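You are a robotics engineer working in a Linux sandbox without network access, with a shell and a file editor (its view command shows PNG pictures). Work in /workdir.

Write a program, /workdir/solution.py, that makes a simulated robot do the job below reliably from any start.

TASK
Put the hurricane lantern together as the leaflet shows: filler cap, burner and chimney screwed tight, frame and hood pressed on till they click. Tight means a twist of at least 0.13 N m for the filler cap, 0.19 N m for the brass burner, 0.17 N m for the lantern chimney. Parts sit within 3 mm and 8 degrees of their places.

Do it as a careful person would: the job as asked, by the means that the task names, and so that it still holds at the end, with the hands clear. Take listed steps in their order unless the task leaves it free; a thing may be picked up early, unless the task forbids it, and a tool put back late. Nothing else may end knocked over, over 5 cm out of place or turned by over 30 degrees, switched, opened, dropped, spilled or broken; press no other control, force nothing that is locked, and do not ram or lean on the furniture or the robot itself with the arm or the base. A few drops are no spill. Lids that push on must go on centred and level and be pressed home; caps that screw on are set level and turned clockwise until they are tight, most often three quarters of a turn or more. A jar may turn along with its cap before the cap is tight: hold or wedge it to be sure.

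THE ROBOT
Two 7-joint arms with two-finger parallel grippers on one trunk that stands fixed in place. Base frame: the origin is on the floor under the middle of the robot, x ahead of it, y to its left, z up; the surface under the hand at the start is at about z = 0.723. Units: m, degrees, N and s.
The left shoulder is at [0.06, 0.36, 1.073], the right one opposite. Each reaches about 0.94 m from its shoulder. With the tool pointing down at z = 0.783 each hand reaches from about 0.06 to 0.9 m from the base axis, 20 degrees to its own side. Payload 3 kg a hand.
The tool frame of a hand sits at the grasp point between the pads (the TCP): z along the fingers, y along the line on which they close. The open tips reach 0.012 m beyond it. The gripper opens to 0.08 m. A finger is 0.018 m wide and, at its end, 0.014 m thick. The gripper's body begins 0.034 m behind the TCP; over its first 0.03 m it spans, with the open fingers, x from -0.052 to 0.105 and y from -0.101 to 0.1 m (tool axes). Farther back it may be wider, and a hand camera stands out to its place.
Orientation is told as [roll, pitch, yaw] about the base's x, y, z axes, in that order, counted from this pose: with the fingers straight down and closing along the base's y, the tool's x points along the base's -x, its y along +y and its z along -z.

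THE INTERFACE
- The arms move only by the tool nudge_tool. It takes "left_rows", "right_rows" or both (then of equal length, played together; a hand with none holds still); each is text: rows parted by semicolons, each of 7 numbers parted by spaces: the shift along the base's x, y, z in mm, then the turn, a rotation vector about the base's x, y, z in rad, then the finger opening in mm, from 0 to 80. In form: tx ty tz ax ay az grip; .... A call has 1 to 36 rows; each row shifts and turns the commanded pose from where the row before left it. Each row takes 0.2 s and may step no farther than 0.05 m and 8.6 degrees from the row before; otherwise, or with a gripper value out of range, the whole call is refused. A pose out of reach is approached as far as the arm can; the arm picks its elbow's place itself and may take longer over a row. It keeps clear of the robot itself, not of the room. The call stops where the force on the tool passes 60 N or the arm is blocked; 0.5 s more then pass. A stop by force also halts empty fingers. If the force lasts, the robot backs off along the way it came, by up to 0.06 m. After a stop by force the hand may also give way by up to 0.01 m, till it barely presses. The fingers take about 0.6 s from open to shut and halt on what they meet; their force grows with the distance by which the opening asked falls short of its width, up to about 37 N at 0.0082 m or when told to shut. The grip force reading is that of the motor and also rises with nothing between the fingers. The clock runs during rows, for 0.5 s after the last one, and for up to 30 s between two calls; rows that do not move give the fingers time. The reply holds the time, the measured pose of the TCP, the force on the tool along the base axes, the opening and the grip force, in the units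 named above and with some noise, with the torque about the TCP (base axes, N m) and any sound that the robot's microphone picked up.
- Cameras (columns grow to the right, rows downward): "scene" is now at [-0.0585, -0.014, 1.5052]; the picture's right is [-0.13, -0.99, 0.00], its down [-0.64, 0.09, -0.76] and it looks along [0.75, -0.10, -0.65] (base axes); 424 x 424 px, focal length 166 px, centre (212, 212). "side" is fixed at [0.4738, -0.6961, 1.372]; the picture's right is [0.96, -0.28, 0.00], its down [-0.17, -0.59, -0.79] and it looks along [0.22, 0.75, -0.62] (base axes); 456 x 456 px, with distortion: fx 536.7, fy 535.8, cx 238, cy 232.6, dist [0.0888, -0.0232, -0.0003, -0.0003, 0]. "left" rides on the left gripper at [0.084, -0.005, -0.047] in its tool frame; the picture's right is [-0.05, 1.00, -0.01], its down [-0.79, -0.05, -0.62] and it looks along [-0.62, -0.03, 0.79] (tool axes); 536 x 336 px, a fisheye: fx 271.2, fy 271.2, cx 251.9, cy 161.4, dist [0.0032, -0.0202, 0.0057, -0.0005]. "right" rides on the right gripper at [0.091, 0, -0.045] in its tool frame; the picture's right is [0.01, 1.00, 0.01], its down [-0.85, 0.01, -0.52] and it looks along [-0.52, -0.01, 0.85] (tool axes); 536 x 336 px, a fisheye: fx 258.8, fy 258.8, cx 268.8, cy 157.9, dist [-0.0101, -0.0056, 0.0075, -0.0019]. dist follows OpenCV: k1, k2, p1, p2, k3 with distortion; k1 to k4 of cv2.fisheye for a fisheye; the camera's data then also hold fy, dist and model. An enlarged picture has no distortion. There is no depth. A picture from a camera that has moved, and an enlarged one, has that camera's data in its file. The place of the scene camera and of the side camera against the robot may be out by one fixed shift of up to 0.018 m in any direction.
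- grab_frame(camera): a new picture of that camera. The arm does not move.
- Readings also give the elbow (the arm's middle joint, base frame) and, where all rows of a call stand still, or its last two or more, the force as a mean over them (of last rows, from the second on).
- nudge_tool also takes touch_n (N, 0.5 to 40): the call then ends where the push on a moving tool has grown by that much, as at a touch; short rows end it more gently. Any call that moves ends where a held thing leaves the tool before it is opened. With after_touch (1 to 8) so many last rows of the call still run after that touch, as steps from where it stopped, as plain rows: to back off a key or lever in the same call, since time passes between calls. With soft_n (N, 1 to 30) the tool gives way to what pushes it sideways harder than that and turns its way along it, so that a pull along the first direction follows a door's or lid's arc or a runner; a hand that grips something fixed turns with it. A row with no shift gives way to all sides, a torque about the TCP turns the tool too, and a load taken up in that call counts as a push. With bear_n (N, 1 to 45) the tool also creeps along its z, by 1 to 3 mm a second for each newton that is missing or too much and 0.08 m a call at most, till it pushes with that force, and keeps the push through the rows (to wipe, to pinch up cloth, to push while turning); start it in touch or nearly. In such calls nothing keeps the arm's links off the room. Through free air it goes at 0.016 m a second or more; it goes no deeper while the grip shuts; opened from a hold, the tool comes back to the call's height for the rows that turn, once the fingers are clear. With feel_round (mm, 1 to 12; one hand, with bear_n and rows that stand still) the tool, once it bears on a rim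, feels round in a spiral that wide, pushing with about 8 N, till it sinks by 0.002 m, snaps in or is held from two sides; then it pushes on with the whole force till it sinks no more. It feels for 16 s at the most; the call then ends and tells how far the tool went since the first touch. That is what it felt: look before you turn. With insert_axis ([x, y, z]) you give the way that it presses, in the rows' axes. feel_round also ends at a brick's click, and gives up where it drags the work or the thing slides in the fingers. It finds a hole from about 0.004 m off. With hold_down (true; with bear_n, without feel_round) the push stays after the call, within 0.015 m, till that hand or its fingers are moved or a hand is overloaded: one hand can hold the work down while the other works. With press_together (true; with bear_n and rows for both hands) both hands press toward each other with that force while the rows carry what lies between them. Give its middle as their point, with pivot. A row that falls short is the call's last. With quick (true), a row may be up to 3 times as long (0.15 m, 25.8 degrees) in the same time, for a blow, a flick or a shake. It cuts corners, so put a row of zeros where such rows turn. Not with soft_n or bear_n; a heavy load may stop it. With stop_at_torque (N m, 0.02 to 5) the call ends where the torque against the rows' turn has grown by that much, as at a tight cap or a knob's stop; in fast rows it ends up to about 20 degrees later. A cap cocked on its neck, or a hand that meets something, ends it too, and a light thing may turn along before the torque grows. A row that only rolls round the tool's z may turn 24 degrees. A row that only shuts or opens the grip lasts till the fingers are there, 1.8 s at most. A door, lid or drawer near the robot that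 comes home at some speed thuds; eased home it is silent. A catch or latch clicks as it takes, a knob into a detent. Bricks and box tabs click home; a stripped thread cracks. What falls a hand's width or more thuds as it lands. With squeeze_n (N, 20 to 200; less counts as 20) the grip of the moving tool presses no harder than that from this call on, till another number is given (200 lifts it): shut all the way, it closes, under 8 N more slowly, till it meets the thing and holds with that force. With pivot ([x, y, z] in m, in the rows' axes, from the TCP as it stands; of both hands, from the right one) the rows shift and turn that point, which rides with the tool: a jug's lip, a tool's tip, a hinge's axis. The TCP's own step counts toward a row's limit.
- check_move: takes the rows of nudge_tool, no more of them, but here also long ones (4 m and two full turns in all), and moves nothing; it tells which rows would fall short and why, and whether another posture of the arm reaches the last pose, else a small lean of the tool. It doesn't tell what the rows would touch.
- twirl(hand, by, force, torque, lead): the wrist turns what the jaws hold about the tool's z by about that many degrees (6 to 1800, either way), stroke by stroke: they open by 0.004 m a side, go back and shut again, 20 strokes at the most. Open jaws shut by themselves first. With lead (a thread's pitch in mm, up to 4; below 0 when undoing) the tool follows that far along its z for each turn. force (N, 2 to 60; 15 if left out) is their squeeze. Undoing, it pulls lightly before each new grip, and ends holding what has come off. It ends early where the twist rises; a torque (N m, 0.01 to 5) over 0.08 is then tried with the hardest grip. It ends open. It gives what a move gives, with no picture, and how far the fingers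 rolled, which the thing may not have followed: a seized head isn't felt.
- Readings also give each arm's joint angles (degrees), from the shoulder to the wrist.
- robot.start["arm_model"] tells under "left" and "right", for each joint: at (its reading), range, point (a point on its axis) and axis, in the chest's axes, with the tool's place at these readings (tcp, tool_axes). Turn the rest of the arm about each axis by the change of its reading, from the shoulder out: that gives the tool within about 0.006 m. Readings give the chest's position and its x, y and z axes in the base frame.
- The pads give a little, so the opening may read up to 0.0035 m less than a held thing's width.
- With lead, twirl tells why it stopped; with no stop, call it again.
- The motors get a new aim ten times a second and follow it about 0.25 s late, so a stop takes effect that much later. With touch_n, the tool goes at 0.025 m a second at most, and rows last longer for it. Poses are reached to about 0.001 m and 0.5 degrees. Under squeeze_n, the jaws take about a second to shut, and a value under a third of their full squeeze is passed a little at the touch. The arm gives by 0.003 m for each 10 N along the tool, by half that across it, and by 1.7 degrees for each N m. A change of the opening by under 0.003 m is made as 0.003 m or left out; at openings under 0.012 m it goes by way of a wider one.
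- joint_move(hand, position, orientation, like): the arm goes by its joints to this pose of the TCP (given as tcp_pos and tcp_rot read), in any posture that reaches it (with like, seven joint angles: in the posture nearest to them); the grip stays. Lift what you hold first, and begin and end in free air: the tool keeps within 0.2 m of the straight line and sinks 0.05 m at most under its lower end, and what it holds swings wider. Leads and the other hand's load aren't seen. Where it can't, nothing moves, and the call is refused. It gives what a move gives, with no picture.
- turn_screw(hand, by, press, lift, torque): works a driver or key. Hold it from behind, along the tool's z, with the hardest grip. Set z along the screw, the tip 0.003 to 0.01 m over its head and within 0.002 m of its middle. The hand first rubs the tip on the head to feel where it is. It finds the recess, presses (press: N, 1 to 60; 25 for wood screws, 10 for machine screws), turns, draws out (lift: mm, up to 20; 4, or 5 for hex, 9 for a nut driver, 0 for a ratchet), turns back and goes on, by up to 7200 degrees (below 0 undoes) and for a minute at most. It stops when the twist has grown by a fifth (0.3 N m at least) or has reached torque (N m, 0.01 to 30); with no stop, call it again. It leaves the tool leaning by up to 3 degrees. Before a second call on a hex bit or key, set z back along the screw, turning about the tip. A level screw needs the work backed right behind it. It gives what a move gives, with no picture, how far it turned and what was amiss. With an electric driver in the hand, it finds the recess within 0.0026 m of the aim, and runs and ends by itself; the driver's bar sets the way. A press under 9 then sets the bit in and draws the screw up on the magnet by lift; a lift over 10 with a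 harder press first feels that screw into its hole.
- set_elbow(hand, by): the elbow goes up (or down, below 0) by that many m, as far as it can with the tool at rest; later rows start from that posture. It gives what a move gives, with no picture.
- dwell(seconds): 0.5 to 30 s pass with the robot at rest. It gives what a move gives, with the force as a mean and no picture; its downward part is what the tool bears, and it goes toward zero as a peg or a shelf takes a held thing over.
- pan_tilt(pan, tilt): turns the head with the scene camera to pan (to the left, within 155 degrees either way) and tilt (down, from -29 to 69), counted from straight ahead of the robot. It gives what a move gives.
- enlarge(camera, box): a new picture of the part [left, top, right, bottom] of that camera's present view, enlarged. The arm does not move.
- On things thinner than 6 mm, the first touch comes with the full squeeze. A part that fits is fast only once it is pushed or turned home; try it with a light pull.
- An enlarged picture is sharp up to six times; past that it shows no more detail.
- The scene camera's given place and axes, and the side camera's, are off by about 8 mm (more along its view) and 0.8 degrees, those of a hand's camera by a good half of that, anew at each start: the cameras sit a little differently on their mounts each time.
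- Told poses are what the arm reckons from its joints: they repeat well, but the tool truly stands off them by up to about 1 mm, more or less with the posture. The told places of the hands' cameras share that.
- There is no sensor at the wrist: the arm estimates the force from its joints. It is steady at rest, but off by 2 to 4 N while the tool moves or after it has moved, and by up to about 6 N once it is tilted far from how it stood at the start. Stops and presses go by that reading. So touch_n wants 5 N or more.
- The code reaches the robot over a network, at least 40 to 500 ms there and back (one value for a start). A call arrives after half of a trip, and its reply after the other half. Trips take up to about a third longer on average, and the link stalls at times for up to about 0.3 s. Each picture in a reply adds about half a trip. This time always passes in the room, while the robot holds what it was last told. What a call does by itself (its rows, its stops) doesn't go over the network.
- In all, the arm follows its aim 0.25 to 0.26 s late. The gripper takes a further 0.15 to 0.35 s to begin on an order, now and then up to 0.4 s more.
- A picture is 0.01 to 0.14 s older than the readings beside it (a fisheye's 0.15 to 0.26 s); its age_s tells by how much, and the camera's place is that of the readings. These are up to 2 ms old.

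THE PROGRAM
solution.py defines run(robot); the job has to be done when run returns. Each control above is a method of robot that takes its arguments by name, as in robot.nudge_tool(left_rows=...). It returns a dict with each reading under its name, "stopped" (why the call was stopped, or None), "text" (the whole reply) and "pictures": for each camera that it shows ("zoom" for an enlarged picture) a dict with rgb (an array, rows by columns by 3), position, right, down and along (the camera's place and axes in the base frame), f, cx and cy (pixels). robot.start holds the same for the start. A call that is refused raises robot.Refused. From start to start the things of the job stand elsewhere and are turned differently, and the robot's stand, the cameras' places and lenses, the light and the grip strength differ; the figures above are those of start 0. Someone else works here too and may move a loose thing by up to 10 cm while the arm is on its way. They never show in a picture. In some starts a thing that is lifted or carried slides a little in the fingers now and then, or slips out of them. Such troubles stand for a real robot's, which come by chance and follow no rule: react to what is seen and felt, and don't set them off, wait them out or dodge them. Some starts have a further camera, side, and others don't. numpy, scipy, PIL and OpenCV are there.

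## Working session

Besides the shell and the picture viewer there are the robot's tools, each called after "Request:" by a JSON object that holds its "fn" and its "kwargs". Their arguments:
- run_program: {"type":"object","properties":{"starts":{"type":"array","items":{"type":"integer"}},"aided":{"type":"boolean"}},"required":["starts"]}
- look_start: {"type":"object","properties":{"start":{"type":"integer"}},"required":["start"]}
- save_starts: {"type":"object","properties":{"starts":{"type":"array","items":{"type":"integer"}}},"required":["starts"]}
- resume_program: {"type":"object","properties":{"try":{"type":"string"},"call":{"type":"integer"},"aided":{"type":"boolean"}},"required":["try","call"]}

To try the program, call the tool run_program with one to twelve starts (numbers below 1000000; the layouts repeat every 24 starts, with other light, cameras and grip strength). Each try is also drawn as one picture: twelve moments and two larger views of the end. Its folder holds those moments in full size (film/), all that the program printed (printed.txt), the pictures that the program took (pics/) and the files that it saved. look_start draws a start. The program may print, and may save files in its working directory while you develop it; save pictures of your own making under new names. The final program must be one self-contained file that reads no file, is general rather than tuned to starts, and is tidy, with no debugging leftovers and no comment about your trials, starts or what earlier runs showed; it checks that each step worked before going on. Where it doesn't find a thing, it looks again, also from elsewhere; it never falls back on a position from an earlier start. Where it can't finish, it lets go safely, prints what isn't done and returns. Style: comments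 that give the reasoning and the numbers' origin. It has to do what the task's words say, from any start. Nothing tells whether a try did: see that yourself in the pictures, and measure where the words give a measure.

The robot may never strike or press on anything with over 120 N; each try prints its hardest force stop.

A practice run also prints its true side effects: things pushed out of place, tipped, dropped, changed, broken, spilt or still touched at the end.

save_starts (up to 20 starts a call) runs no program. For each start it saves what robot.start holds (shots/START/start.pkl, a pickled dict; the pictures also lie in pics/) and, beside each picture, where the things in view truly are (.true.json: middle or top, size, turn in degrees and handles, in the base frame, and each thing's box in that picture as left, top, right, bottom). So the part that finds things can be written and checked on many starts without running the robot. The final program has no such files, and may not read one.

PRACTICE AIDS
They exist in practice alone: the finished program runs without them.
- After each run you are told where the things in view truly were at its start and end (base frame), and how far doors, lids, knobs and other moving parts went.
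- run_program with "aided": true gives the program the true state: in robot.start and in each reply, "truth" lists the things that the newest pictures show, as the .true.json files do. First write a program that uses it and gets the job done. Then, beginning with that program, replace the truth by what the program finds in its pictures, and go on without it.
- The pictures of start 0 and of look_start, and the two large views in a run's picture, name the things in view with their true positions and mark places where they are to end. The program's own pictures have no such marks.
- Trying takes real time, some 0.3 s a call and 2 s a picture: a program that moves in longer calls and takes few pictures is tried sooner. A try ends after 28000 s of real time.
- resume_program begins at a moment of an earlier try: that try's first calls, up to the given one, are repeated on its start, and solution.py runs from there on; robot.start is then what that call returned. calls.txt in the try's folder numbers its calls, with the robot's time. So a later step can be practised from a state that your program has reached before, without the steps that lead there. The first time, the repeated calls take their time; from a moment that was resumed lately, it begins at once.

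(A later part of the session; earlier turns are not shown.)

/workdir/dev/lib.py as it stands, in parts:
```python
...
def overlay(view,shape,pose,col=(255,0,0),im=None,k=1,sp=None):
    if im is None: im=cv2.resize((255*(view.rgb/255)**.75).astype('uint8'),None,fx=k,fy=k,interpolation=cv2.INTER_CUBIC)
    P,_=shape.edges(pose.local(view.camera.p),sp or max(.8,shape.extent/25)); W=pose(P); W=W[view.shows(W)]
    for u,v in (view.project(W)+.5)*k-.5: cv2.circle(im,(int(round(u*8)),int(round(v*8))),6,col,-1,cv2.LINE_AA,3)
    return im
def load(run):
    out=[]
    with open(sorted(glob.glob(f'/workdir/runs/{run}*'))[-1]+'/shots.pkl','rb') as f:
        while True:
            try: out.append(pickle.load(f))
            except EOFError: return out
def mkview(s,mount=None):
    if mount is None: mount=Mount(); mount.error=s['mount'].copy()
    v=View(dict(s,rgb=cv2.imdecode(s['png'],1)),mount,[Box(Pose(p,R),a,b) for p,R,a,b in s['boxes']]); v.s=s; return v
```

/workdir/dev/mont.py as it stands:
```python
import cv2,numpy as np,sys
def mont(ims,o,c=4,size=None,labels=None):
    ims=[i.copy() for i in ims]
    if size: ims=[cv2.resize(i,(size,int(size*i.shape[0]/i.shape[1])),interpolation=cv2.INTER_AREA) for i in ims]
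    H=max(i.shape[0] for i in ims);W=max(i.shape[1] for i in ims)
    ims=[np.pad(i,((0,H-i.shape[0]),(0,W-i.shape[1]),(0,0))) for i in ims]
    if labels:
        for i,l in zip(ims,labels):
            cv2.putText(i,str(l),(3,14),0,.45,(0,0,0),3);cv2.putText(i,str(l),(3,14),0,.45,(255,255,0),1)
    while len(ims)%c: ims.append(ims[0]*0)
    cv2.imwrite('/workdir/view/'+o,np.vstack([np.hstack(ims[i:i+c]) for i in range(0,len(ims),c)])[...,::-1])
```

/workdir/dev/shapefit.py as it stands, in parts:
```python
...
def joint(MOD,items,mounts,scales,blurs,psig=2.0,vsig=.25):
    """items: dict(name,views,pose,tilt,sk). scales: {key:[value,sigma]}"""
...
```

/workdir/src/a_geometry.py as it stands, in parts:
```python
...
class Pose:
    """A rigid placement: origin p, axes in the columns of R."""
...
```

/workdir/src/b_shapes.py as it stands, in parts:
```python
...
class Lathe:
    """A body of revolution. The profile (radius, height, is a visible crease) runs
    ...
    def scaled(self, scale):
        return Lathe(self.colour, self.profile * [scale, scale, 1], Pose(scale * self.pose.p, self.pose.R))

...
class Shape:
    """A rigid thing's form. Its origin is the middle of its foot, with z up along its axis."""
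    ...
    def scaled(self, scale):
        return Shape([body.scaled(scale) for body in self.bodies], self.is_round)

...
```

```bash
cd /workdir; cat src/g_handling.py src/h_job.py
```

```text
# --------------------------------------------------------------------------------------
# Handling: choosing a grasp, picking a part up and lowering it into its seat.
# --------------------------------------------------------------------------------------

TOUCH = 6  # N, just over what the force reading wanders by on the move
# Where to try again if a part stops on a rim. The seats leave 0.5 to 1.4 mm of play.
HOPS = [0 * X] + [radius * about(Z, turn) @ X for radius, turns in (
    (0.9, (0, 180, 60, 240, 120, 300)), (1.7, (0, 180, 35, 215, 145, 325, 90, 270))) for turn in turns]


def awkwardness(arm, tools):
    """Other things being equal, the fingers point down and the camera is on the far side."""
    return [angle_between(tool.axis, -Z) / 60 + (wrap(heading(tool.R[:, 1]) - 90 - arm.bearing(tool.p)) / 130) ** 2
            for tool in tools]


class Fitter(Bench):
    def __init__(self, robot):
        super().__init__(robot)
        self.origin = None  # where the part in the hand was taken from

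    # ---- planning

    def grasp_costs(self, arm, part, pose):
        """The tool poses of all grasps of a part that stands so, and their costs by azimuth and lean."""
        tools = [pose @ part.grasp(*way) for way in itertools.product(part.azimuths, part.leans)]
        costs = self.relief(part).costs(arm, tools, part.opening) + awkwardness(arm, tools)
        return tools, costs.reshape(len(part.azimuths), -1)

    def plan(self, part, goal, arms):
        """The arm and the grasp that suit both where a part is and where it is to go, and the goal
        turned about its axis as suits them. Only for the tank does that turn matter."""
        turns = wrap(part.azimuths - part.azimuths[:, None])
        costs = np.array([self.grasp_costs(arm, part, part.pose)[1][:, None] + self.grasp_costs(arm, part, goal)[1]
                          + abs(turns[..., None]) / 25 * (part is self.lantern) + 0.3 * (arm is not self.arm)
                          for arm in arms])
        if not costs.min() < 40:
            raise Trouble("no hand can get at it")
        k, take, leave, lean = np.unravel_index(costs.argmin(), costs.shape)
        return arms[k], part.grasp(part.azimuths[take], part.leans[lean]), goal @ Pose(R=about(Z, turns[take, leave]))

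    def seat(self, part, height):
        """Over the part's seat, with its foot at this height over the tank's."""
        return self.lantern.pose @ Pose([*part.seat.p[:2], height])

    def choose_spot(self):
        """Where to build: on the felt, near enough for one hand to work on it from straight above and for
        the other to reach it, and where the growing lantern bars the way to no part."""
        radius = self.lantern.shape.radius
        half = self.board.shape.cloud.max(0) - radius - 6
        spots = self.board.pose(grid(np.arange(-half[0], half[0], 6), np.arange(-half[1], half[1], 6), [0]))

        def gaps(points):
            return cKDTree(points[:, :2]).query(spots[:, :2], distance_upper_bound=120)[0] - radius

        # With the fingers straight down, a hand reaches 790 mm from its shoulder.
        near, far = np.sort([arm.distance(spots) for arm in self.arms], 0)
        costs = (np.maximum(near - 720, 0) / 25) ** 2 + (np.maximum(far - 760, 0) / 60) ** 2
        costs += 30 * ramp(gaps(np.vstack([thing.cloud for thing in self.standing(self.lantern)])), 30, 0) ** 4
        top = self.lantern.shape.height
        for part in self.loose:
            options = []
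            for arm in self.arms if part.pose else ():
                tools, own = self.grasp_costs(arm, part, part.pose)
                best = [k for k in own.argsort(None)[:25] if own.flat[k] < 10]
                for k in best:
                    points = tools[k](hand_points(part.opening))
                    low = points[points[:, 2] < spots[0, 2] + top + 8]
                    options.append(own.flat[k] + 10 * ramp(gaps(low), 20, -20) ** 2)
            costs += np.min(options, 0) if options else 0
            top = max(top, part.seat.p[2] + part.shape.height)
        spot = spots[costs.argmin()]
        # The filler neck faces the robot, and the frame will stand across the way that the hands come.
        return Pose(spot, about(Z, np.mean([arm.bearing(spot) for arm in self.arms]) - 90))

    # ---- picking up

    def pick(self, part, grasp):
        arm = self.arm
        arm.opening = part.opening
        tool = part.pose @ grasp
        self.travel(tool.moved((part.cloud[:, 2].max() + TIP + 10 - tool.p[2]) * Z))
        # A last look: someone may have moved the part, and the arm's error differs with its posture.
        view = arm.look(part.middle, part.shape.extent + 12).past(*self.standing(part))
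        found = fit(part.shape, [view], part.pose, shift=0.6, tilt=0.3)
        if found.support < 0.5 * part.clarity or found.pose.gap(part.pose)[0] > 3:
            raise Trouble("it has been moved")
        part.pose, tool = found.pose, found.pose @ grasp
        arm.move(tool.moved((arm.aim.p[2] - tool.p[2]) * Z))
        if part.name == "plate":  # only 2 mm of its rims stand over its stand's peg, so feel for that
            tool = tool.moved(-4 * Z)
        if arm.move(tool, step=4, touch_n=TOUCH):
            if arm.pose.p[2] > tool.p[2] + 7:
                raise Trouble("the fingers met something on the way down to it")
            arm.shift(0.4 * Z)
        arm.move(jaws=0, squeeze_n=part.squeeze)
        self.load, self.hold, self.origin = part, arm.pose.inverse() @ part.pose, part.pose
        self.hold.p[1] = grasp.inverse().p[1]  # the fingers centre it
        part.handled = True
        self.check_grip()
        arm.shift((8 if part is self.lantern else 20) * Z)
        self.check_hold()

    def check_grip(self):
        """The pads give, so the opening may read up to 3.5 mm under the part's width."""
        if not max(1, self.load.width - 3.5) < self.arm.width < self.load.width + 3:
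            raise Trouble("it is not in the fingers as it should be")

    def check_hold(self):
        """Measures how the part sits in the fingers: much as it was taken, unless it has slid."""
        self.check_grip()
        arm, shape = self.arm, self.load.shape
        guess = arm.pose @ self.hold
        views = [arm.look(guess(shape.middle), shape.extent + 12)]
        firm = fit(shape, views, guess, shift=0.5, tilt=1.5)
        slid = fit(shape, views, guess, blurs=(6, *WIDE), shift=4, tilt=10)
        self.hold = arm.pose.inverse() @ (slid if slid.support > 1.15 * firm.support else firm).pose

    @property
    def carried(self):
        return Thing(self.load.shape, self.arm.pose @ self.hold)

    # ---- putting down

    def release(self):
        self.load.pose = self.carried.pose
        self.arm.ease(jaws=max(self.load.opening, self.arm.width + 8))
        self.load = None
        self.arm.shift(25 * Z, step=8)

    def set_down(self, pose):
        self.travel(pose.moved(8 * Z) @ self.hold.inverse())
        self.arm.shift(-11 * Z, step=2, touch_n=TOUCH + 2)
        self.release()

    def insert(self, part, R):
        """Lowers the part in the hand, turned so, till it is in its seat or can fall there."""
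        arm = self.arm

        def tool(height):
            return Pose(self.seat(part, height).p, R) @ self.hold.inverse()

        def lower(hop):
            self.check_hold()
            self.follow_lantern([arm.look(self.seat(part, part.seat.p[2]).p, 80).past(self.carried)], shift=0.7)
            arm.move(tool(part.entry + 3).moved(hop))
            way = part.entry + 3 - part.lowered + (0 if part.off_axis else 2.5)
            arm.shift(-way * Z, step=2, touch_n=TOUCH)
            return self.carried.pose.p[2] - self.seat(part, part.lowered).p[2]

        self.travel(tool(part.entry + 12))
        tried = []
        for hop in HOPS:
            tried.append(lower(hop))
            if tried[-1] < min(2.2, (part.entry - part.lowered) / 2):
                break
            arm.move(tool(part.entry + 4).moved(hop))
        else:
            lower(HOPS[np.argmax(np.array(tried) < min(tried) + 1)])
        self.release()

    def move_tank(self):
        """Brings the tank to the spot to build on. From far off, a hand can only draw it nearer, and
        needs a second go to turn it."""
        tank, spot = self.lantern, self.choose_spot()
        for _ in range(4):
            distance, angle = tank.pose.gap(spot)
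            if distance < 8 and angle < 12:
                return
            self.take_over(self.plan(tank, spot, self.arms)[0])
            _, grasp, goal = self.plan(tank, spot, [self.arm])
            self.pick(tank, grasp)
            self.set_down(goal)
            tank.pose = goal
            self.measure_lantern()
        raise Trouble("it does not stay where it is put")

    def take_over(self, arm, newest=None):
        """Each arm errs in its own way, so it measures the lantern for itself."""
        self.use(arm)
        if self.measured_by is not arm:
            self.measure_lantern(newest)

    def put_on(self, part):
        if not part.pose:
            raise Trouble("it is nowhere to be seen")
        # Held by one side, a part is let go with a finger close to what it goes over: no fault of the grasp.
        height = part.entry if part.off_axis else part.lowered
        self.take_over(self.plan(part, self.seat(part, height), self.arms)[0])
        self.locate(part)
        _, grasp, goal = self.plan(part, self.seat(part, height), [self.arm])
        self.pick(part, grasp)
        self.insert(part, goal.R)

    def let_go(self):
        """Puts back what is in the hand, and draws the hand up."""
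        arm = self.arm
        if self.load and arm.width > 1:
            arm.shift(10 * Z)
            self.set_down(self.origin)
        self.load = None
        arm.ease(jaws=arm.width + 8)
        arm.shift(30 * Z)
# --------------------------------------------------------------------------------------
# The job: each part in the leaflet's order is put on, made fast and checked.
# --------------------------------------------------------------------------------------

STROKE = 104  # degrees that the fingers can turn round the burner without meeting the filler cap
PITCH = 2.0
ATTEMPTS = 6


class Job(Fitter):
    def upright_tool(self, part, height, turn=0.0):
        """Fingertips at this height on the part's axis, closing along the line of the sockets."""
        yaw, bearing = heading(self.lantern.pose.R[:, 1]), self.arm.bearing(self.lantern.pose.p)
        return Pose(self.seat(part, height + TIP).p, tool_axes(bearing + wrap(2 * (yaw - bearing)) / 2 + turn))

    def screw(self, part):
        """Turns the part clockwise, stroke by stroke, till it bears well over the twist asked for.
        The hand bears down meanwhile, so that the felt holds the tank: it slips at about 0.02 N m for
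        each newton, which also spares the thread."""
        self.take_over(self.nearer_arm(self.lantern.middle), part)
        arm, push = self.arm, 22
        for stroke in range(30):  # the longest thread takes 11 full ones
            foot = max(part.seat.p[2], part.lowered - stroke * PITCH * STROKE / 360)
            start = self.upright_tool(part, foot + part.turn_grip, STROKE / 2)
            arm.opening = part.turn_width + 10
            if not stroke:
                self.travel(start.moved(25 * Z))
            arm.move(start, jaws=0, squeeze_n=200)
            if abs(arm.width + 0.7 - part.turn_width) > 2.8:
                raise Trouble("it is not on its neck")
            unloaded = arm.force
            arm.press(push - 4, unloaded)
            # The torque reading wanders by up to 0.17 N m over a stroke, so this stop is only a hint.
            stiff = tight = arm.roll(STROKE, 9, stop_at_torque=0.17)
            if stiff:  # over a few degrees it wanders by 0.08 at the most
                arm.press(push, unloaded)
                tight = arm.roll(6, 1.5, stop_at_torque=part.twist + 0.1)
            arm.ease(jaws=part.turn_width + 10)
            arm.roll(-arm.aim.gap(start)[1] * (not stiff), 22)
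            view = arm.look(self.lantern.middle, 90).past(Thing(part.shape, self.seat(part, foot)))
            before, axis = self.lantern.pose, self.seat(part, 0).p
            swung = [before.turned(about(Z, -turn), axis) for turn in range(0, 45 if stiff else 1, 3)]
            self.lantern.pose = likeliest(self.lantern.shape, [view], swung)
            self.follow_lantern([view], shift=(3, 3, FIXED))
            if tight:
                arm.shift(25 * Z, step=8)
                return
            if before.gap(self.lantern.pose)[1] > 3:
                push = min(push + 7, 43)
        raise Trouble("it does not get tight")

    def press_home(self, part):
        """Presses on the part's top with the fingertips, ever harder, till it has clicked."""
        self.take_over(self.nearer_arm(self.lantern.middle), part)
        arm = self.arm
        arm.opening = 20 if part.name == "frame" else 0  # on both sides of the collar, or on the knob
        start = self.upright_tool(part, part.lowered + part.shape.height + 5)
        self.travel(start.moved(10 * Z))
        arm.move(start)
        unloaded = arm.force
        if not arm.shift(-10 * Z, step=2, touch_n=TOUCH):
            raise Trouble("it is not on its seat")
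        for push in range(12, 53, 8):  # a push fit takes 42 N at the most
            if not self.link.clicks:
                arm.press(push, unloaded, rounds=2)
        arm.move(arm.pose, start.moved(15 * Z))
        if not self.link.clicks:
            raise Trouble("it does not click")

    def coax(self, part):
        """The plate and the guard fall the last of their way, out of the fingers' reach, and may catch
        on one side. That side is pushed: the plate's down, the guard's inward, off the plate's rim."""
        self.take_over(self.nearer_arm(self.lantern.middle), part)
        arm, inward = self.arm, unit(part.pose.axis * [1, 1, 0])
        edge = part.pose(2 * part.shape.middle) - part.shape.radius * swing(Z, part.pose.axis) @ inward
        if part.name == "guard":  # it drops in after 3 mm, and would meet the globe after 8
            first, last = edge - 13 * inward - 6 * Z, edge - 3.8 * inward - 6 * Z
        else:
            first, last = edge + 3 * inward + 5 * Z, np.r_[(edge + 3 * inward)[:2], self.seat(part, 0).p[2]]
            last[2] += part.seat.p[2] + part.shape.height
        tools = [Pose(first - TIP * R[:, 2], R) for turn in (0, 180) for lean in (0, 8)
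                 for R in [tool_axes(heading(inward) + turn, lean)]]
        arm.opening = 0
        self.travel(tools[np.argmin(self.relief(part).costs(arm, tools, 0) + awkwardness(arm, tools))])
        arm.shift(last - first, step=1, touch_n=TOUCH)
        arm.shift(first - last, step=2)

    def inspect(self, part, leeway=2.0):
        """Looks for the part on the lantern, from two sides. Tells whether it is "home" (or no more than
        leeway over it), "askew" or "missing"."""
        views = [view.past(self.lantern) for view in self.measure_lantern(part)]
        home = self.lantern.pose @ part.seat
        found = max((fit(part.shape, views, home.moved(high * Z), tilt=3) for high in (0, 5, 12)),
                    key=lambda found: found.support)
        if found.support < 0.55 * part.clarity:
            return "missing"
        part.pose = found.pose
        *aside, high = found.pose(2 * part.shape.middle) - home(2 * part.shape.middle)  # its top shows best
        return "home" if high < leeway and np.hypot(*aside) < 2.7 and found.pose.tilt < 5 else "askew"

    def add(self, part):
        """Puts a part on, unless an earlier attempt has done so, makes it fast and checks that it is home.
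        From then on it counts as part of the lantern."""
        to_go = part.lowered - part.seat.p[2] if part.twist or part.clicks else 0
        state = self.inspect(part, 2.0 + to_go) if part.handled else "missing"
        if state == "missing" or (state == "askew" and not part.off_axis):
            self.link.clicks = 0
            self.put_on(part)
        if part.twist:
            self.screw(part)
        if part.clicks and not self.link.clicks:
            self.press_home(part)
        state = self.inspect(part)
        for _ in range(4):
            if state == "askew" and part.off_axis:
                self.coax(part)
                state = self.inspect(part)
        if state != "home":
            raise Trouble(f"it is {state}")
        self.lantern.shape = self.lantern.shape.joined(part.shape, part.seat)
        self.loose.remove(part)

    def persist(self, name, step):
        """Tries a step till it works. After a mishap: let go, and look the table over afresh."""
        for attempt in range(ATTEMPTS):
            try:
                if attempt:
                    self.let_go()
                if not self.board:
                    self.set_up(SURVEYS[attempt % 2])
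                elif attempt:
                    self.survey(SURVEYS[(attempt - 1) % 2])
                return step()
            except Trouble as trouble:
                print(f"{name}: {trouble}")
        raise Trouble(name)

    def assemble(self):
        self.persist("tank", self.move_tank)
        while self.loose:
            self.persist(self.loose[0].name, lambda: self.add(self.loose[0]))


def run(robot):
    job = Job(robot)
    try:
        job.assemble()
        print("The lantern is together.")
    except Trouble:
        print("Not put on:", ", ".join(part.name for part in job.loose) or "any part")
        job.let_go()
    job.use(None)
```

View /workdir/runs/022_start8/film.png

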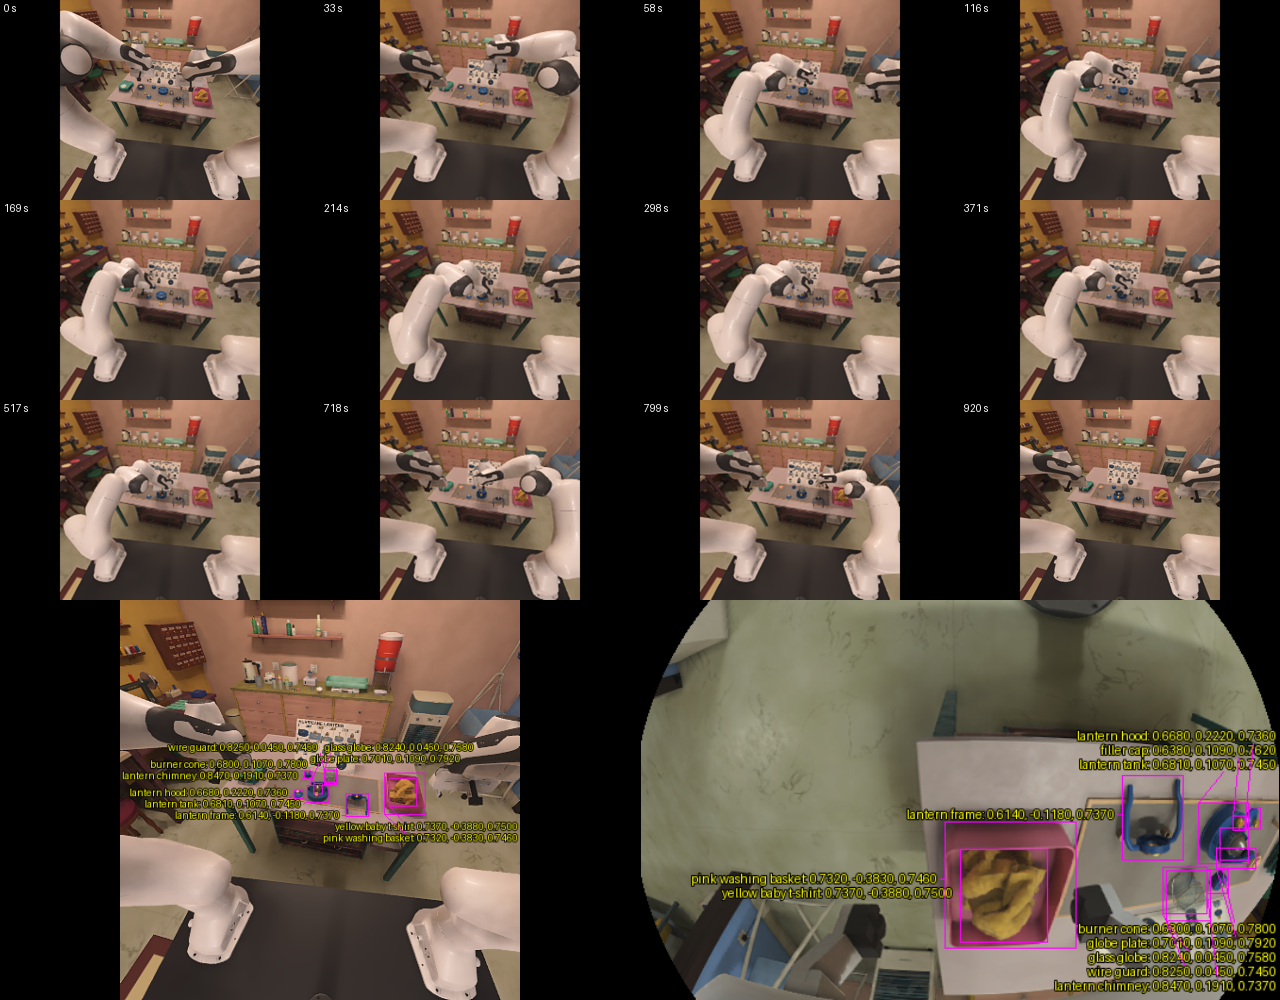

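```bash
cd /workdir; cat dev/dbg.py dev/opt.py dev/ed.py dev/ov.py dev/res.sh dev/sum.sh dev/lg.sh; cat dev/shapefit.py | head -60
```

```text
import pickle, time, sys, traceback, io, base64, zlib
np.set_printoptions(precision=2,suppress=True,linewidth=200)
NAMES={'tank':'lantern tank','cap':'filler cap','burner':'brass burner','wick':'wick holder','cone':'burner cone','plate':'globe plate','globe':'glass globe','guard':'wire guard','frame':'lantern frame','chimney':'lantern chimney','hood':'lantern hood'}
TRUTH={}; SPENT={}; LOG=open('log.txt','w'); NCALL=[0]; JOB=[None]; T0=time.time(); RESUME=None; STOP_AFTER=None
def log(*a): print(*a,file=LOG,flush=True)
def tstr(*ns): return ' | '.join(f"T:{n} {[round(v*1000) for v in t['centre']]} y{t['yaw']:.0f} t{t['tilt']} z{[round(v*1000) for v in t['foot_top_z']]}" for n in ns for t in [TRUTH.get(NAMES[n])] if t)
def who(k=2):
    o=[]; f=sys._getframe(k)
    while f:
        n=f.f_code.co_name
        if n[0] not in '_<' and n not in('call','play','move','shift','fit_lantern','follow_lantern'): o.append(n)
        f=f.f_back
    return o
_call=Link.call
def _dcall(self,name,**k):
    if not TRUTH: TRUTH.update({t['name']:t for t in self.robot.start.get('truth',[])})
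    NCALL[0]+=1
    t0=time.time(); r=_call(self,name,**k); t0=time.time()-t0; SPENT[name]=SPENT.get(name,0)+t0
    TRUTH.update({t['name']:t for t in r.get('truth',[])})
    if name not in('enlarge','grab_frame'):
        extra=[l for l in r['text'].split('\n') if not re.match(r'(t:|stops so far|left_|right_|chest|head pan|left joints|right joints)',l)]
        hs=[k['hand']] if 'hand' in k else [h for h in('left','right') if h+'_rows' in k]
        o={a:b for a,b in k.items() if not a.endswith('rows') and a!='hand'}
        s=' '.join(f"{h[0]} {np.array(r[h+'_tcp_pos'])*1000} {np.array(r[h+'_tcp_rot'])} F{np.array(r[h+'_wrist_force'])} Mz{r[h+'_wrist_torque'][2]} w{1000*r[h+'_gripper_width']:.1f}" for h in hs if h+'_tcp_pos' in r)
        log(f"  #{NCALL[0]} {who()[0]} t{r.get('t'):.0f}/{t0:.1f}",o or '',re.sub(r'\s+',' ',s),extra or '')
    elif 'heard' in r['text']: log('  heard in picture',re.findall('heard.*',r['text']))
    return r
Link.call=_dcall
_look=Arm.look; _vinit=View.__init__
def _dvinit(self,picture,*a):
    _vinit(self,picture,*a); self.picture=picture; self.n=NCALL[0]
View.__init__=_dvinit
def _dlook(self,point,radius,*a,**k):
    v=_look(self,point,radius,*a,**k)
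    z=dict(v.picture); z['png']=cv2.imencode('.png',z.pop('rgb'))[1]; j=JOB[0]
    z.update(tag='/'.join(who()[:3]),part=j.loose[0].name if j.loose else '',cam=self.name,call=NCALL[0],tool=(self.pose.p,self.pose.R),width=self.width,mount=self.mount.error.copy(),
             boxes=[(b.pose.p,b.pose.R,b.low,b.high) for b in v.blockers],truth={n:TRUTH.get(m) for n,m in NAMES.items()},point=point)
    with open('shots.pkl','ab') as f: pickle.dump(z,f)
    return v
Arm.look=_dlook
_fit=fit
def _dfit(shape,views,guess,*a,**k):
    F=_fit(shape,views,guess,*a,**k); w=who(); j=JOB[0]
    if w[0]=='find_parts': return F
    n=next((p.name for p in [j.lantern,*j.loose] if p.shape is shape),'?'); t=TRUTH.get(NAMES.get(n)); e=''
    if t: e='err%s t%d'%(np.round(np.r_[F.pose(shape.middle*(n!='tank'))[:2],F.pose(shape.cloud)[:,2].min()]-1000*np.r_[t['centre'][:2],t['foot_top_z'][0]],1),t['tilt'])
    log(' fit',w[0],n,np.round(F.pose.p,1),'d',np.round(F.pose.p-guess.p,1),'tilt %.1f'%F.pose.tilt,'' if shape.is_round else 'yaw %.1f'%heading(F.pose.R[:,0]),'sup %.2f'%F.support,e)
    with open('fits.pkl','ab') as f:
        pts=[]
        for v in views:
            P,_=shape.edges(F.pose.local(v.camera.p)/F.scale,max(1,shape.extent/20)); W=F.pose(P*F.scale); pts.append((v.n,np.float32(v.project(W[v.shows(W)]))))
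        pickle.dump(dict(call=NCALL[0],who=w[0],name=n,pts=pts,sup=F.support,pose=(F.pose.p,F.pose.R),guess=(guess.p,guess.R)),f)
    return F
fit=_dfit
def trace(cls,name,show=lambda j,r,*a:''):
    f=getattr(cls,name)
    def _g(self,*a,**k):
        log('>>',name,*[p.name for p in a if hasattr(p,'name')],'(%.0fs)'%(time.time()-T0))
        try: r=f(self,*a,**k)
        except Trouble as e: log('!! TROUBLE',name,e,tstr(*[p.name for p in a if isinstance(p,Part)])); raise
        s=show(self,r,*a)
        if s: log('<<',name,s)
        return r
    setattr(cls,name,_g)
def _perr(p):
    t=TRUTH.get(NAMES[p.name])
    return '%s %s'%(p.name,'none' if not p.pose else '?' if not t else '%.0f t%.0f/%d'%(np.linalg.norm(p.middle-1000*np.array(t['centre'])),p.pose.tilt,t['tilt']))
trace(Job,'find_parts',lambda j,r,*a:' | '.join(map(_perr,j.loose)))
trace(Job,'calibrate',lambda j,r,arm:'%s %.4f'%(arm.mount.error,r))
trace(Job,'choose_spot',lambda j,r:str(r.p))
trace(Job,'plan',lambda j,r,p,*a:'%s lean %.0f'%(r[0].name,angle_between(r[1].axis,-Z)*np.sign(-r[1].R[2,0]+1e-9)))
for _n in('locate','pick','insert','screw','press_home','let_go','survey','set_down'): trace(Job,_n)
trace(Job,'inspect',lambda j,r,p,*a:'%s high %s off %s tilt %.1f %s'%(p.name,r,np.round((p.pose or Pose()).p-(j.lantern.pose@p.seat).p,1),(p.pose or Pose()).tilt,tstr('tank',p.name)))
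def checkpoint(name,job):
    G=globals(); robot=job.link.robot
    class P(pickle.Pickler):
        def persistent_id(s,o):
            if o is robot: return 'robot'
            if o is job.link.readings: return 'readings'
            if isinstance(o,type) and G.get(o.__name__) is o: return o.__name__
        def reducer_override(s,o): return (Shape,(o.bodies,o.is_round)) if isinstance(o,Shape) else NotImplemented
    with open(f'ck_{name}.pkl','wb') as f: P(f).dump((NCALL[0],TRUTH,job))
    log('CHECKPOINT',name,'call',NCALL[0])
def restore(robot):
    class U(pickle.Unpickler):
        def persistent_load(s,i): return robot if i=='robot' else robot.start if i=='readings' else globals()[i]
    NCALL[0],t,state=U(io.BytesIO(zlib.decompress(base64.b85decode(RESUME)))).load(); TRUTH.update(t); return state
class Halt(Exception): pass
_persist=Job.persist
def _dpersist(self,name,step):
    self.link.call('dwell',seconds=.5); checkpoint(name,self); _persist(self,name,step)
    if name==STOP_AFTER: raise Halt
Job.persist=_dpersist
_run=run; _jinit=Job.__init__
def _djinit(self,robot):
    JOB[0]=self
    if RESUME:
        self.__dict__.update(restore(robot).__dict__)
        if self.board: Job.move_tank=lambda s:None
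    else: _jinit(self,robot)
Job.__init__=_djinit
def run(robot):
    try: _run(robot)
    except Halt: pass
    except Exception: log(traceback.format_exc()); print(traceback.format_exc()[-600:])
    log('END %.0fs'%(time.time()-T0),{k:round(v) for k,v in SPENT.items()}); print('calls',NCALL[0],'%.0fs'%(time.time()-T0))
ATTEMPTS=2
def sub(f,a,b):
    import glob
    f=glob.glob(f'/workdir/src/{f}_*.py')[0] if len(f)==1 else f
    s=open(f).read(); assert s.count(a)==1,(f,a,s.count(a)); open(f,'w').write(s.replace(a,b))
def between(f,a,b,new):
    import glob
    f=glob.glob(f'/workdir/src/{f}_*.py')[0] if len(f)==1 else f
    s=open(f).read(); assert s.count(a)==1,(f,a,s.count(a)); i=s.index(a); j=s.index(b,i+1) if b else len(s); open(f,'w').write(s[:i]+new+s[j:])
# ov.py RUN regex(on "call who name") [size]
from lib import *
d=sorted(glob.glob(f'/workdir/runs/{sys.argv[1]}*'))[-1]; S={s['call']:s for s in load(sys.argv[1])}; ims=[];lab=[]
with open(d+'/fits.pkl','rb') as f:
    while True:
        try: F=pickle.load(f)
        except EOFError: break
        tag=f"{F['call']} {F['who']} {F['name']}"
        if re.search(sys.argv[2],tag) and not any(l.startswith(tag) for l in lab):
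            for n,uv in F['pts']:
                im=(255*(cv2.imdecode(S[n]['png'],1)/255)**.75).astype('uint8')
                for u,v in uv: cv2.circle(im,(int(round(u*8)),int(round(v*8))),9,(255,0,0),-1,cv2.LINE_AA,3)
                ims.append(im[::-1,::-1]); lab.append(tag+' %.2f'%F['sup'])
size=int(sys.argv[3]) if len(sys.argv)>3 else 400; print(len(ims))
mont(ims[:20],'a.png',min(len(ims),max(1,1700//size)),size=size,labels=lab)
#!/bin/bash
# res.sh RUN NAME : append checkpoint to solution.py
cd /workdir; d=$(ls -d runs/$1* | tail -1)
python3 -c "
import base64,zlib
print('RESUME=%r'%base64.b85encode(zlib.compress(open('$d/ck_$2.pkl','rb').read())))" >> solution.py
echo $d; grep "CHECKPOINT $2 " $d/log.txt; wc -c solution.py
#!/bin/bash
# short account of a run
/workdir/dev/lg.sh $1 | python3 -c "
import sys,re
o='';hops=0;st=''
for l in sys.stdin:
    l=l.strip()
    if l.startswith('CHECK'): print(o); o=l[11:].replace('call ','#')+':'
    elif l.startswith('<< plan'): pl=l[8]+l.split()[-1]
    elif l.startswith('>> pick'): o+=' '+pl
    elif l.startswith('fit lower'): o+='v'
    elif re.match(r'#\d+ roll',l): o+='T' if 'TORQUE' in l else '.'
    elif l.startswith('<< inspect'): o+=' '+re.search(r'high (.*tilt \S+)',l)[1]
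    elif l.startswith('<< find_parts'): o+=' found['+' '.join(x for x in l[14:].split(' | ') if not re.match(r'\w+ [0-4] ',x))+']'
    elif l.startswith('!!'): o+=' !!'+l[11:]
    elif l.startswith('>> survey'): o+=' SURVEY'
    elif l.startswith('END'): o+=' '+l
    m=re.match(r'(#\d+ \w+).* w[\d.]+ (\[.*)',l)
    if m and not re.fullmatch(r'\[\"?row \d+: (TOUCH|TORQUE)\"?\]',m[2]): o+=' '+m[1]+m[2][:150]
print(o)"
#!/bin/bash
cd /workdir; d=$(ls -d runs/$1* | tail -1)
sed -e "s/; the commanded pose now lies on the row's line, as far along as the tool got//; s/the force on the tool changed by as much as was asked/TOUCH/; s/the torque grew by the amount asked; the commanded pose is now the measured one/TORQUE/; s/  */ /g; s/'//g; s/\[ /[/g; s/ \]/]/g; s/stopped in //; s/ (left hand)//; s/ (right hand)//; s/{touch_n: .} //; s/{squeeze_n: 200} //; s/{stop_at_torque: [0-9.]*} //" $d/log.txt
from lib import *
import scipy.sparse as sp
def param_pts(shape,eye,spacing):
    out=[]
    for bi,b in enumerate(shape.bodies):
        P,Tn=b.edges(eye,spacing)
        if not len(P): continue
        k=shape.unhidden(P,eye); P,Tn=P[k],Tn[k]
        q=b.pose.local(P); r=np.hypot(q[:,0],q[:,1])[:,None]-b.r[:-1]; z=q[:,2:]-b.z[:-1]
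        al=np.clip((r*b.dr+z*b.dz)/b.length**2,0,1); j=np.hypot(r-al*b.dr,z-al*b.dz).argmin(1)
        out.append((bi,j,al[np.arange(len(j)),j],np.arctan2(q[:,1],q[:,0]),Tn))
    return out
def pts(bodies,pp):
    o=[]
    for bi,j,al,th,_ in pp:
        b=bodies[bi]; r=b.r[j]+al*b.dr[j]; o.append(b.pose(np.c_[r*np.cos(th),r*np.sin(th),b.z[j]+al*b.dz[j]]))
    return np.vstack(o)
def joint(MOD,items,mounts,scales,blurs,psig=2.0,vsig=.25):
    """items: dict(name,views,pose,tilt,sk). scales: {key:[value,sigma]}"""
    idx={};sig=[]
    def add(k,s): idx[k]=np.arange(len(sig),len(sig)+len(s)); sig.extend(s)
    for n in MOD: add(n,[psig]*len(MOD[n][1]))
    add('fix',[1e-5]*6)
    for m in mounts: add(id(m),[3,3,5,8,8,8])
    for k in scales: add(('s',k),[scales[k][1]])
    for it in items:
        add(id(it),[20,20,it.get('zs',20),np.radians(it['tilt']),np.radians(it['tilt']),.2 if it['name'] in('lantern tank','lantern frame') else 1e-5])
        for v in it['views']: add((id(it),id(v)),[vsig]*3)
    sig=np.array(sig); x=np.zeros(len(sig))
    for m in mounts: x[idx[id(m)]]=m.error
    for blur in blurs:
        H=np.diag(sig**-2.); g=-x/sig**2; sup={}
        for it in items:
            n=it['name']; f,p=MOD[n]; p=np.array(p,float); sh=Shape(f(p)); pose=it['pose']; sc=scales[it['sk']][0]
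            pert=[f(p+.01*e) for e in np.eye(len(p))]
            for v in it['views']:
                ps=pose.moved(x[idx[id(it),id(v)]]); cam=v.camera
                pp=param_pts(sh,ps.local(cam.p)/sc,max(.6,sh.extent/50)); P=pts(sh.bodies,pp); Tn=np.vstack([a[4] for a in pp])
                W=ps(sc*P); uv=v.project(W); run=v.project(W+Tn@ps.R.T)-uv; zoom=v.f/cam.local(ps(sh.middle))[2]
                k=v.shows(W)&(np.linalg.norm(run,axis=1)>.2*zoom)
                if k.sum()<10: continue
                N=unit(run[k,::-1]*[1,-1]); off,st=v.edges_across(uv[k],N,int(2.5*blur*zoom)+3)
                w=st*np.exp(-.5*(off/max(blur*zoom,.8))**2); tot=w.sum(1)+1e-9; miss=-(w*off).sum(1)/tot; wt=tot/(tot+.15)/((2*blur+.5)*zoom)**2
                sup.setdefault(n,[]).append(w.max(1).mean())
                q=cam.local(W[k]); bq=v.f/q[:,2:]*np.c_[N,-(N*q[:,:2]).sum(1)/q[:,2]]; bw=bq@cam.R.T; bo=bw@ps.R
                J=np.c_[np.array([sc*((pts(b,pp)-P)[k]*bo).sum(1)/.01 for b in pert]).T,-bq,np.cross(bq,q)/1000,(P[k]*bo).sum(1),bw,sc*np.cross(P[k],bo),bw]
                I=np.r_[idx[n],idx.get(id(v.mount),idx['fix']),idx['s',it['sk']],idx[id(it)],idx[id(it),id(v)]]
                H[np.ix_(I,I)]+=J.T@(J*wt[:,None]); g[I]-=J.T@(wt*miss)
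        d=1.4*np.linalg.solve(H,g); x+=d
        for n in MOD: MOD[n]=(MOD[n][0],np.array(MOD[n][1])+d[idx[n]])
        for m in mounts: m.error=m.error+d[idx[id(m)]]
        for k in scales: scales[k][0]+=d[idx['s',k]][0]
        for it in items: e=d[idx[id(it)]]; it['pose']=Pose(it['pose'].p+e[:3],it['pose'].R@rot(e[3:]))
    for it in items: it['dv']=np.array([x[idx[id(it),id(v)]] for v in it['views']])
    return {n:round(float(np.mean(s)),2) for n,s in sup.items()}
```

```bash
cd /workdir/dev; cat lib.py; cat > g1.py <<'E'
from lib import *
ims=[];lab=[]
for r in ('020','021'):
    for s in load(r):
        if s['part']=='globe':
            print(r,s['call'],s['tag'],s['cam'],s['truth']['globe'] and {k:s['truth']['globe'][k] for k in ('centre','size','foot_top_z','tilt') if k in s['truth']['globe']})
            if 'locate' in s['tag'] or s['tag'].startswith('pick'):
                ims.append((255*(cv2.imdecode(s['png'],1)/255)**.75).astype('uint8')[::-1,::-1]); lab.append(r+' %d'%s['call'])
mont(ims,'a.png',3,size=520,labels=lab)
E
python3 g1.py; grep -h "globe" <(./lg.sh 020) <(./lg.sh 021) | cut -c1-150
```

```text
import glob,sys,pickle,time
sys.path.insert(0,'/workdir/dev')
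for _f in sorted(glob.glob('/workdir/src/[a-y]_*.py')): exec(compile(open(_f).read(),_f,'exec'))
from mont import mont
np.set_printoptions(precision=2,suppress=True,linewidth=170)
def overlay(view,shape,pose,col=(255,0,0),im=None,k=1,sp=None):
    if im is None: im=cv2.resize((255*(view.rgb/255)**.75).astype('uint8'),None,fx=k,fy=k,interpolation=cv2.INTER_CUBIC)
    P,_=shape.edges(pose.local(view.camera.p),sp or max(.8,shape.extent/25)); W=pose(P); W=W[view.shows(W)]
    for u,v in (view.project(W)+.5)*k-.5: cv2.circle(im,(int(round(u*8)),int(round(v*8))),6,col,-1,cv2.LINE_AA,3)
    return im
def load(run):
    out=[]
    with open(sorted(glob.glob(f'/workdir/runs/{run}*'))[-1]+'/shots.pkl','rb') as f:
        while True:
            try: out.append(pickle.load(f))
            except EOFError: return out
def mkview(s,mount=None):
    if mount is None: mount=Mount(); mount.error=s['mount'].copy()
    v=View(dict(s,rgb=cv2.imdecode(s['png'],1)),mount,[Box(Pose(p,R),a,b) for p,R,a,b in s['boxes']]); v.s=s; return v
021 320 look_from/look_round/measure_lantern right {'centre': [0.705, -0.198, 0.758], 'size': [0.073, 0.073, 0.075], 'foot_top_z': [0.721, 0.796], 'tilt': 0}
021 322 look_from/look_round/measure_lantern right {'centre': [0.705, -0.198, 0.758], 'size': [0.073, 0.073, 0.075], 'foot_top_z': [0.721, 0.796], 'tilt': 0}
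021 324 look_from/look_round/locate right {'centre': [0.705, -0.198, 0.758], 'size': [0.073, 0.073, 0.075], 'foot_top_z': [0.721, 0.796], 'tilt': 0}
021 326 look_from/look_round/locate right {'centre': [0.705, -0.198, 0.758], 'size': [0.073, 0.073, 0.075], 'foot_top_z': [0.721, 0.796], 'tilt': 0}
021 328 pick/put_on/add right {'centre': [0.705, -0.198, 0.758], 'size': [0.073, 0.073, 0.075], 'foot_top_z': [0.721, 0.796], 'tilt': 0}
021 333 check_hold/pick/put_on right {'centre': [0.705, -0.197, 0.778], 'size': [0.073, 0.073, 0.075], 'foot_top_z': [0.741, 0.816], 'tilt': 0}
021 335 check_hold/lower/insert right {'centre': [0.719, 0.076, 0.837], 'size': [0.073, 0.073, 0.075], 'foot_top_z': [0.795, 0.88], 'tilt': 7}
021 336 lower/insert/put_on right {'centre': [0.719, 0.076, 0.837], 'size': [0.073, 0.073, 0.075], 'foot_top_z': [0.795, 0.88], 'tilt': 7}
021 340 check_hold/lower/insert right {'centre': [0.721, 0.078, 0.831], 'size': [0.073, 0.073, 0.075], 'foot_top_z': [0.793, 0.869], 'tilt': 1}
021 341 lower/insert/put_on right {'centre': [0.721, 0.078, 0.831], 'size': [0.073, 0.073, 0.075], 'foot_top_z': [0.792, 0.869], 'tilt': 1}
021 345 check_hold/lower/insert right {'centre': [0.721, 0.077, 0.83], 'size': [0.073, 0.073, 0.075], 'foot_top_z': [0.791, 0.868], 'tilt': 1}
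021 346 lower/insert/put_on right {'centre': [0.721, 0.077, 0.83], 'size': [0.073, 0.073, 0.075], 'foot_top_z': [0.791, 0.868], 'tilt': 1}
021 352 look_from/look_round/measure_lantern right {'centre': [0.72, 0.078, 0.821], 'size': [0.073, 0.073, 0.075], 'foot_top_z': [0.783, 0.858], 'tilt': 0}
021 354 look_from/look_round/measure_lantern right {'centre': [0.72, 0.078, 0.821], 'size': [0.073, 0.073, 0.075], 'foot_top_z': [0.783, 0.858], 'tilt': 0}
<< find_parts cap 2 t4/0 | burner 1 t2/0 | wick 1 t1/0 | cone 2 t1/0 | plate 2 t1/0 | globe 1 t0/0 | guard 3 t2/0 | frame 2 t73/73 | chimney 2 t1/0 | 
<< find_parts wick 516 t6/0 | cone 1 t0/0 | plate 2 t0/0 | globe 1 t0/0 | guard 3 t2/0 | frame 2 t73/73 | chimney 1 t1/0 | hood 3 t0/0
<< find_parts cap 1 t1/0 | burner 2 t1/0 | wick 2 t1/0 | cone 1 t0/0 | plate 1 t0/0 | globe 0 t0/0 | guard 1 t1/0 | frame 1 t71/71 | chimney 1 t0/0 | 
CHECKPOINT globe call 317
>> plan globe (709s)
>> locate globe (718s)
 fit locate globe [706.1 -197.3 715.7] d [1.2 0.3 -4.9] tilt 0.5 sup 0.36 err[1.3 0.4 -5.6] t0
 fit locate globe [706.2 -197.5 715.6] d [0.1 -0.2 -0.1] tilt 0.0 sup 0.35 err[1.2 0.5 -5.4] t0
>> plan globe (723s)
>> pick globe (724s)
 fit pick globe [706.6 -197.3 716.3] d [0.4 0.2 0.7] tilt 0.2 sup 0.31 err[1.5 0.8 -4.8] t0
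 fit check_hold globe [706.7 -196.4 736.8] d [0.2 0.6 0.4] tilt 0.9 sup 0.35 err[1.2 0.1 -4.7] t0
 fit check_hold globe [702.2 -197.6 740.8] d [-4.2 -0.7 4.3] tilt 7.1 sup 0.40 err[1.8 0.2 -4.] t0
>> insert globe (733s)
 fit check_hold globe [721.4 77.3 799.6] d [0.3 -0.1 -0.2] tilt 1.0 sup 0.37 err[1.7 1. 4.1] t7
 fit check_hold globe [722.6 78.2 799.8] d [1.5 0.8 -0.1] tilt 5.9 sup 0.47 err[0.2 0.2 1.7] t7
 fit check_hold globe [720.2 77.3 793.2] d [-1. -0.2 0.2] tilt 1.4 sup 0.53 err[0.1 -0.5 -0.6] t1
 fit check_hold globe [719.5 77.6 793.3] d [-1.6 0.1 0.4] tilt 2.7 sup 0.48 err[0.2 -0.6 -1.1] t1
 fit check_hold globe [720.7 76.9 792.1] d [-0.9 -0.7 0.2] tilt 0.9 sup 0.51 err[0.1 0.3 0.6] t1
 fit check_hold globe [720.5 76.9 792.2] d [-1.1 -0.7 0.3] tilt 0.9 sup 0.52 err[-0. 0.2 0.7] t1
>> inspect globe (768s)
 fit inspect globe [721.2 78. 778.6] d [0.3 0.4 -3.2] tilt 0.9 sup 0.37 err[0.6 0. -4.9] t0
 fit inspect globe [721.2 78. 778.6] d [0.3 0.4 -8.2] tilt 0.9 sup 0.37 err[0.6 0. -4.8] t0
 fit inspect globe [720.7 77.7 781.2] d [-0.3 0.1 -12.6] tilt 1.6 sup 0.29 err[1.7 0. -2.6] t0
<< inspect globe high -3.2 off [0.3 0.4 -3.2] tilt 0.9 T:tank [721, 78, 745] y-92 t0 z[721, 769] | T:globe [720, 78, 821] y-74 t0 z[783, 858]
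```

View /workdir/view/a.png

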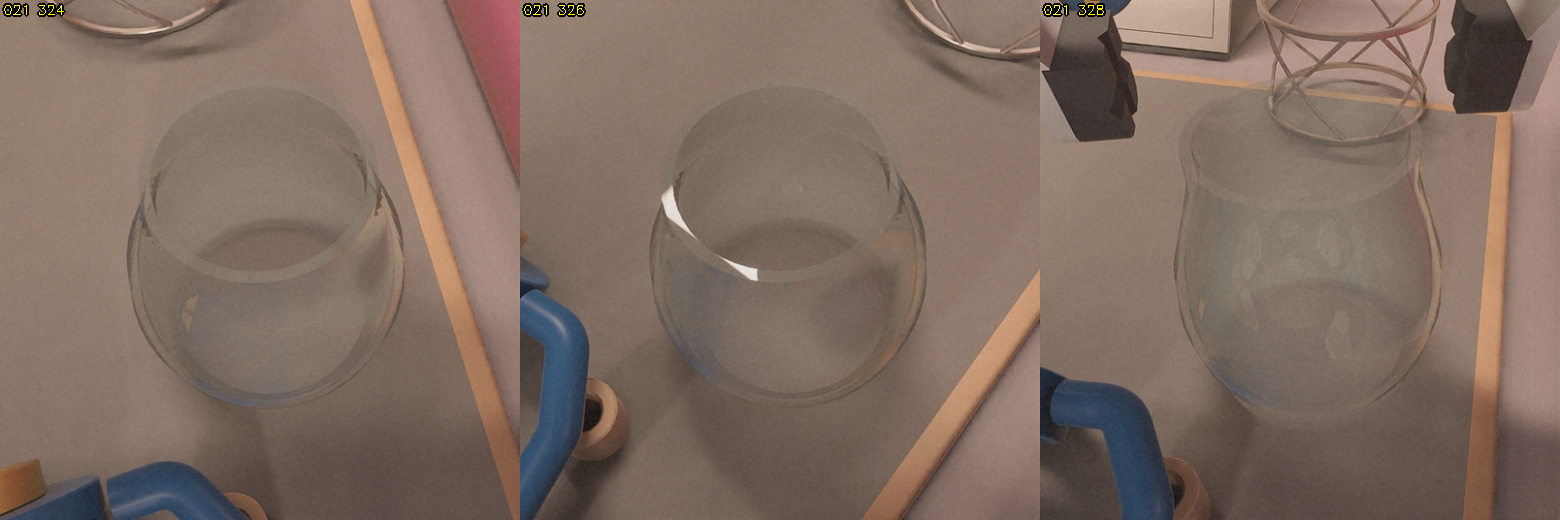

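```bash
cd /workdir/dev; grep "<< calibrate" <(./lg.sh 021); cat > g2.py <<'E'
from shapefit import *
def G(p):
    r0,z1,r2,r3,r4,r5,rn,zn,H,ri,rb=p
    return [Lathe("clear",[(rb,0,1),(r0,0,1),(r0,z1,0),(r2,15,0),(r3,21.7,0),(r4,28,0),(r5,40.8,0),(rn,zn,0),(rn,H,1),(ri,H,1)])]
p0=[28.7,6.5,32.3,33.9,34.7,33,24.7,64,72.4,22.4,26.4]
items=[]
def tp(s): t=s['truth']['globe']; return Pose([1000*t['centre'][0],1000*t['centre'][1],1000*t['foot_top_z'][0]])
S={s['call']:s for s in load('021')}
for cs in ([324,326,328],[340],[345],[352,354]):
    items.append(dict(name='g',views=[mkview(S[c]) for c in cs],pose=tp(S[cs[0]]),tilt=.01 if len(cs)>1 else 1,sk='a',zs=.3))
MOD={'g':(G,p0)}
sc={'a':[1.04,1e-5]}
print(joint(MOD,items,[],sc,[1,.7,.5,.4,.3,.3,.25,.25],psig=.7)); print(MOD['g'][1])
for it in items: print(it['pose'].p-tp(it['views'][0].s).p)
sh=Shape(G(MOD['g'][1])).scaled(1.04)
mont([overlay(v,sh,it['pose'])[::-1,::-1] for it in items for v in it['views']][1:],'a.png',3,size=520)
E
python3 g2.py
```

```text
<< calibrate [2.23 -6.21 1.02 0.03 2.99 -0.78] 1.0411
<< calibrate [-0.45 5.72 -11.67 -2.96 -6.35 3.96] 1.0000
{'g': 0.41}
[28.61  6.78 32.47 33.66 34.61 33.06 24.67 64.03 72.47 22.26 26.4 ]
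[-0.22  0.09 -0.4 ]
[-0.43 -0.9   0.07]
[-0.09 -0.23  0.62]
[-0.22 -0.48 -0.19]
```

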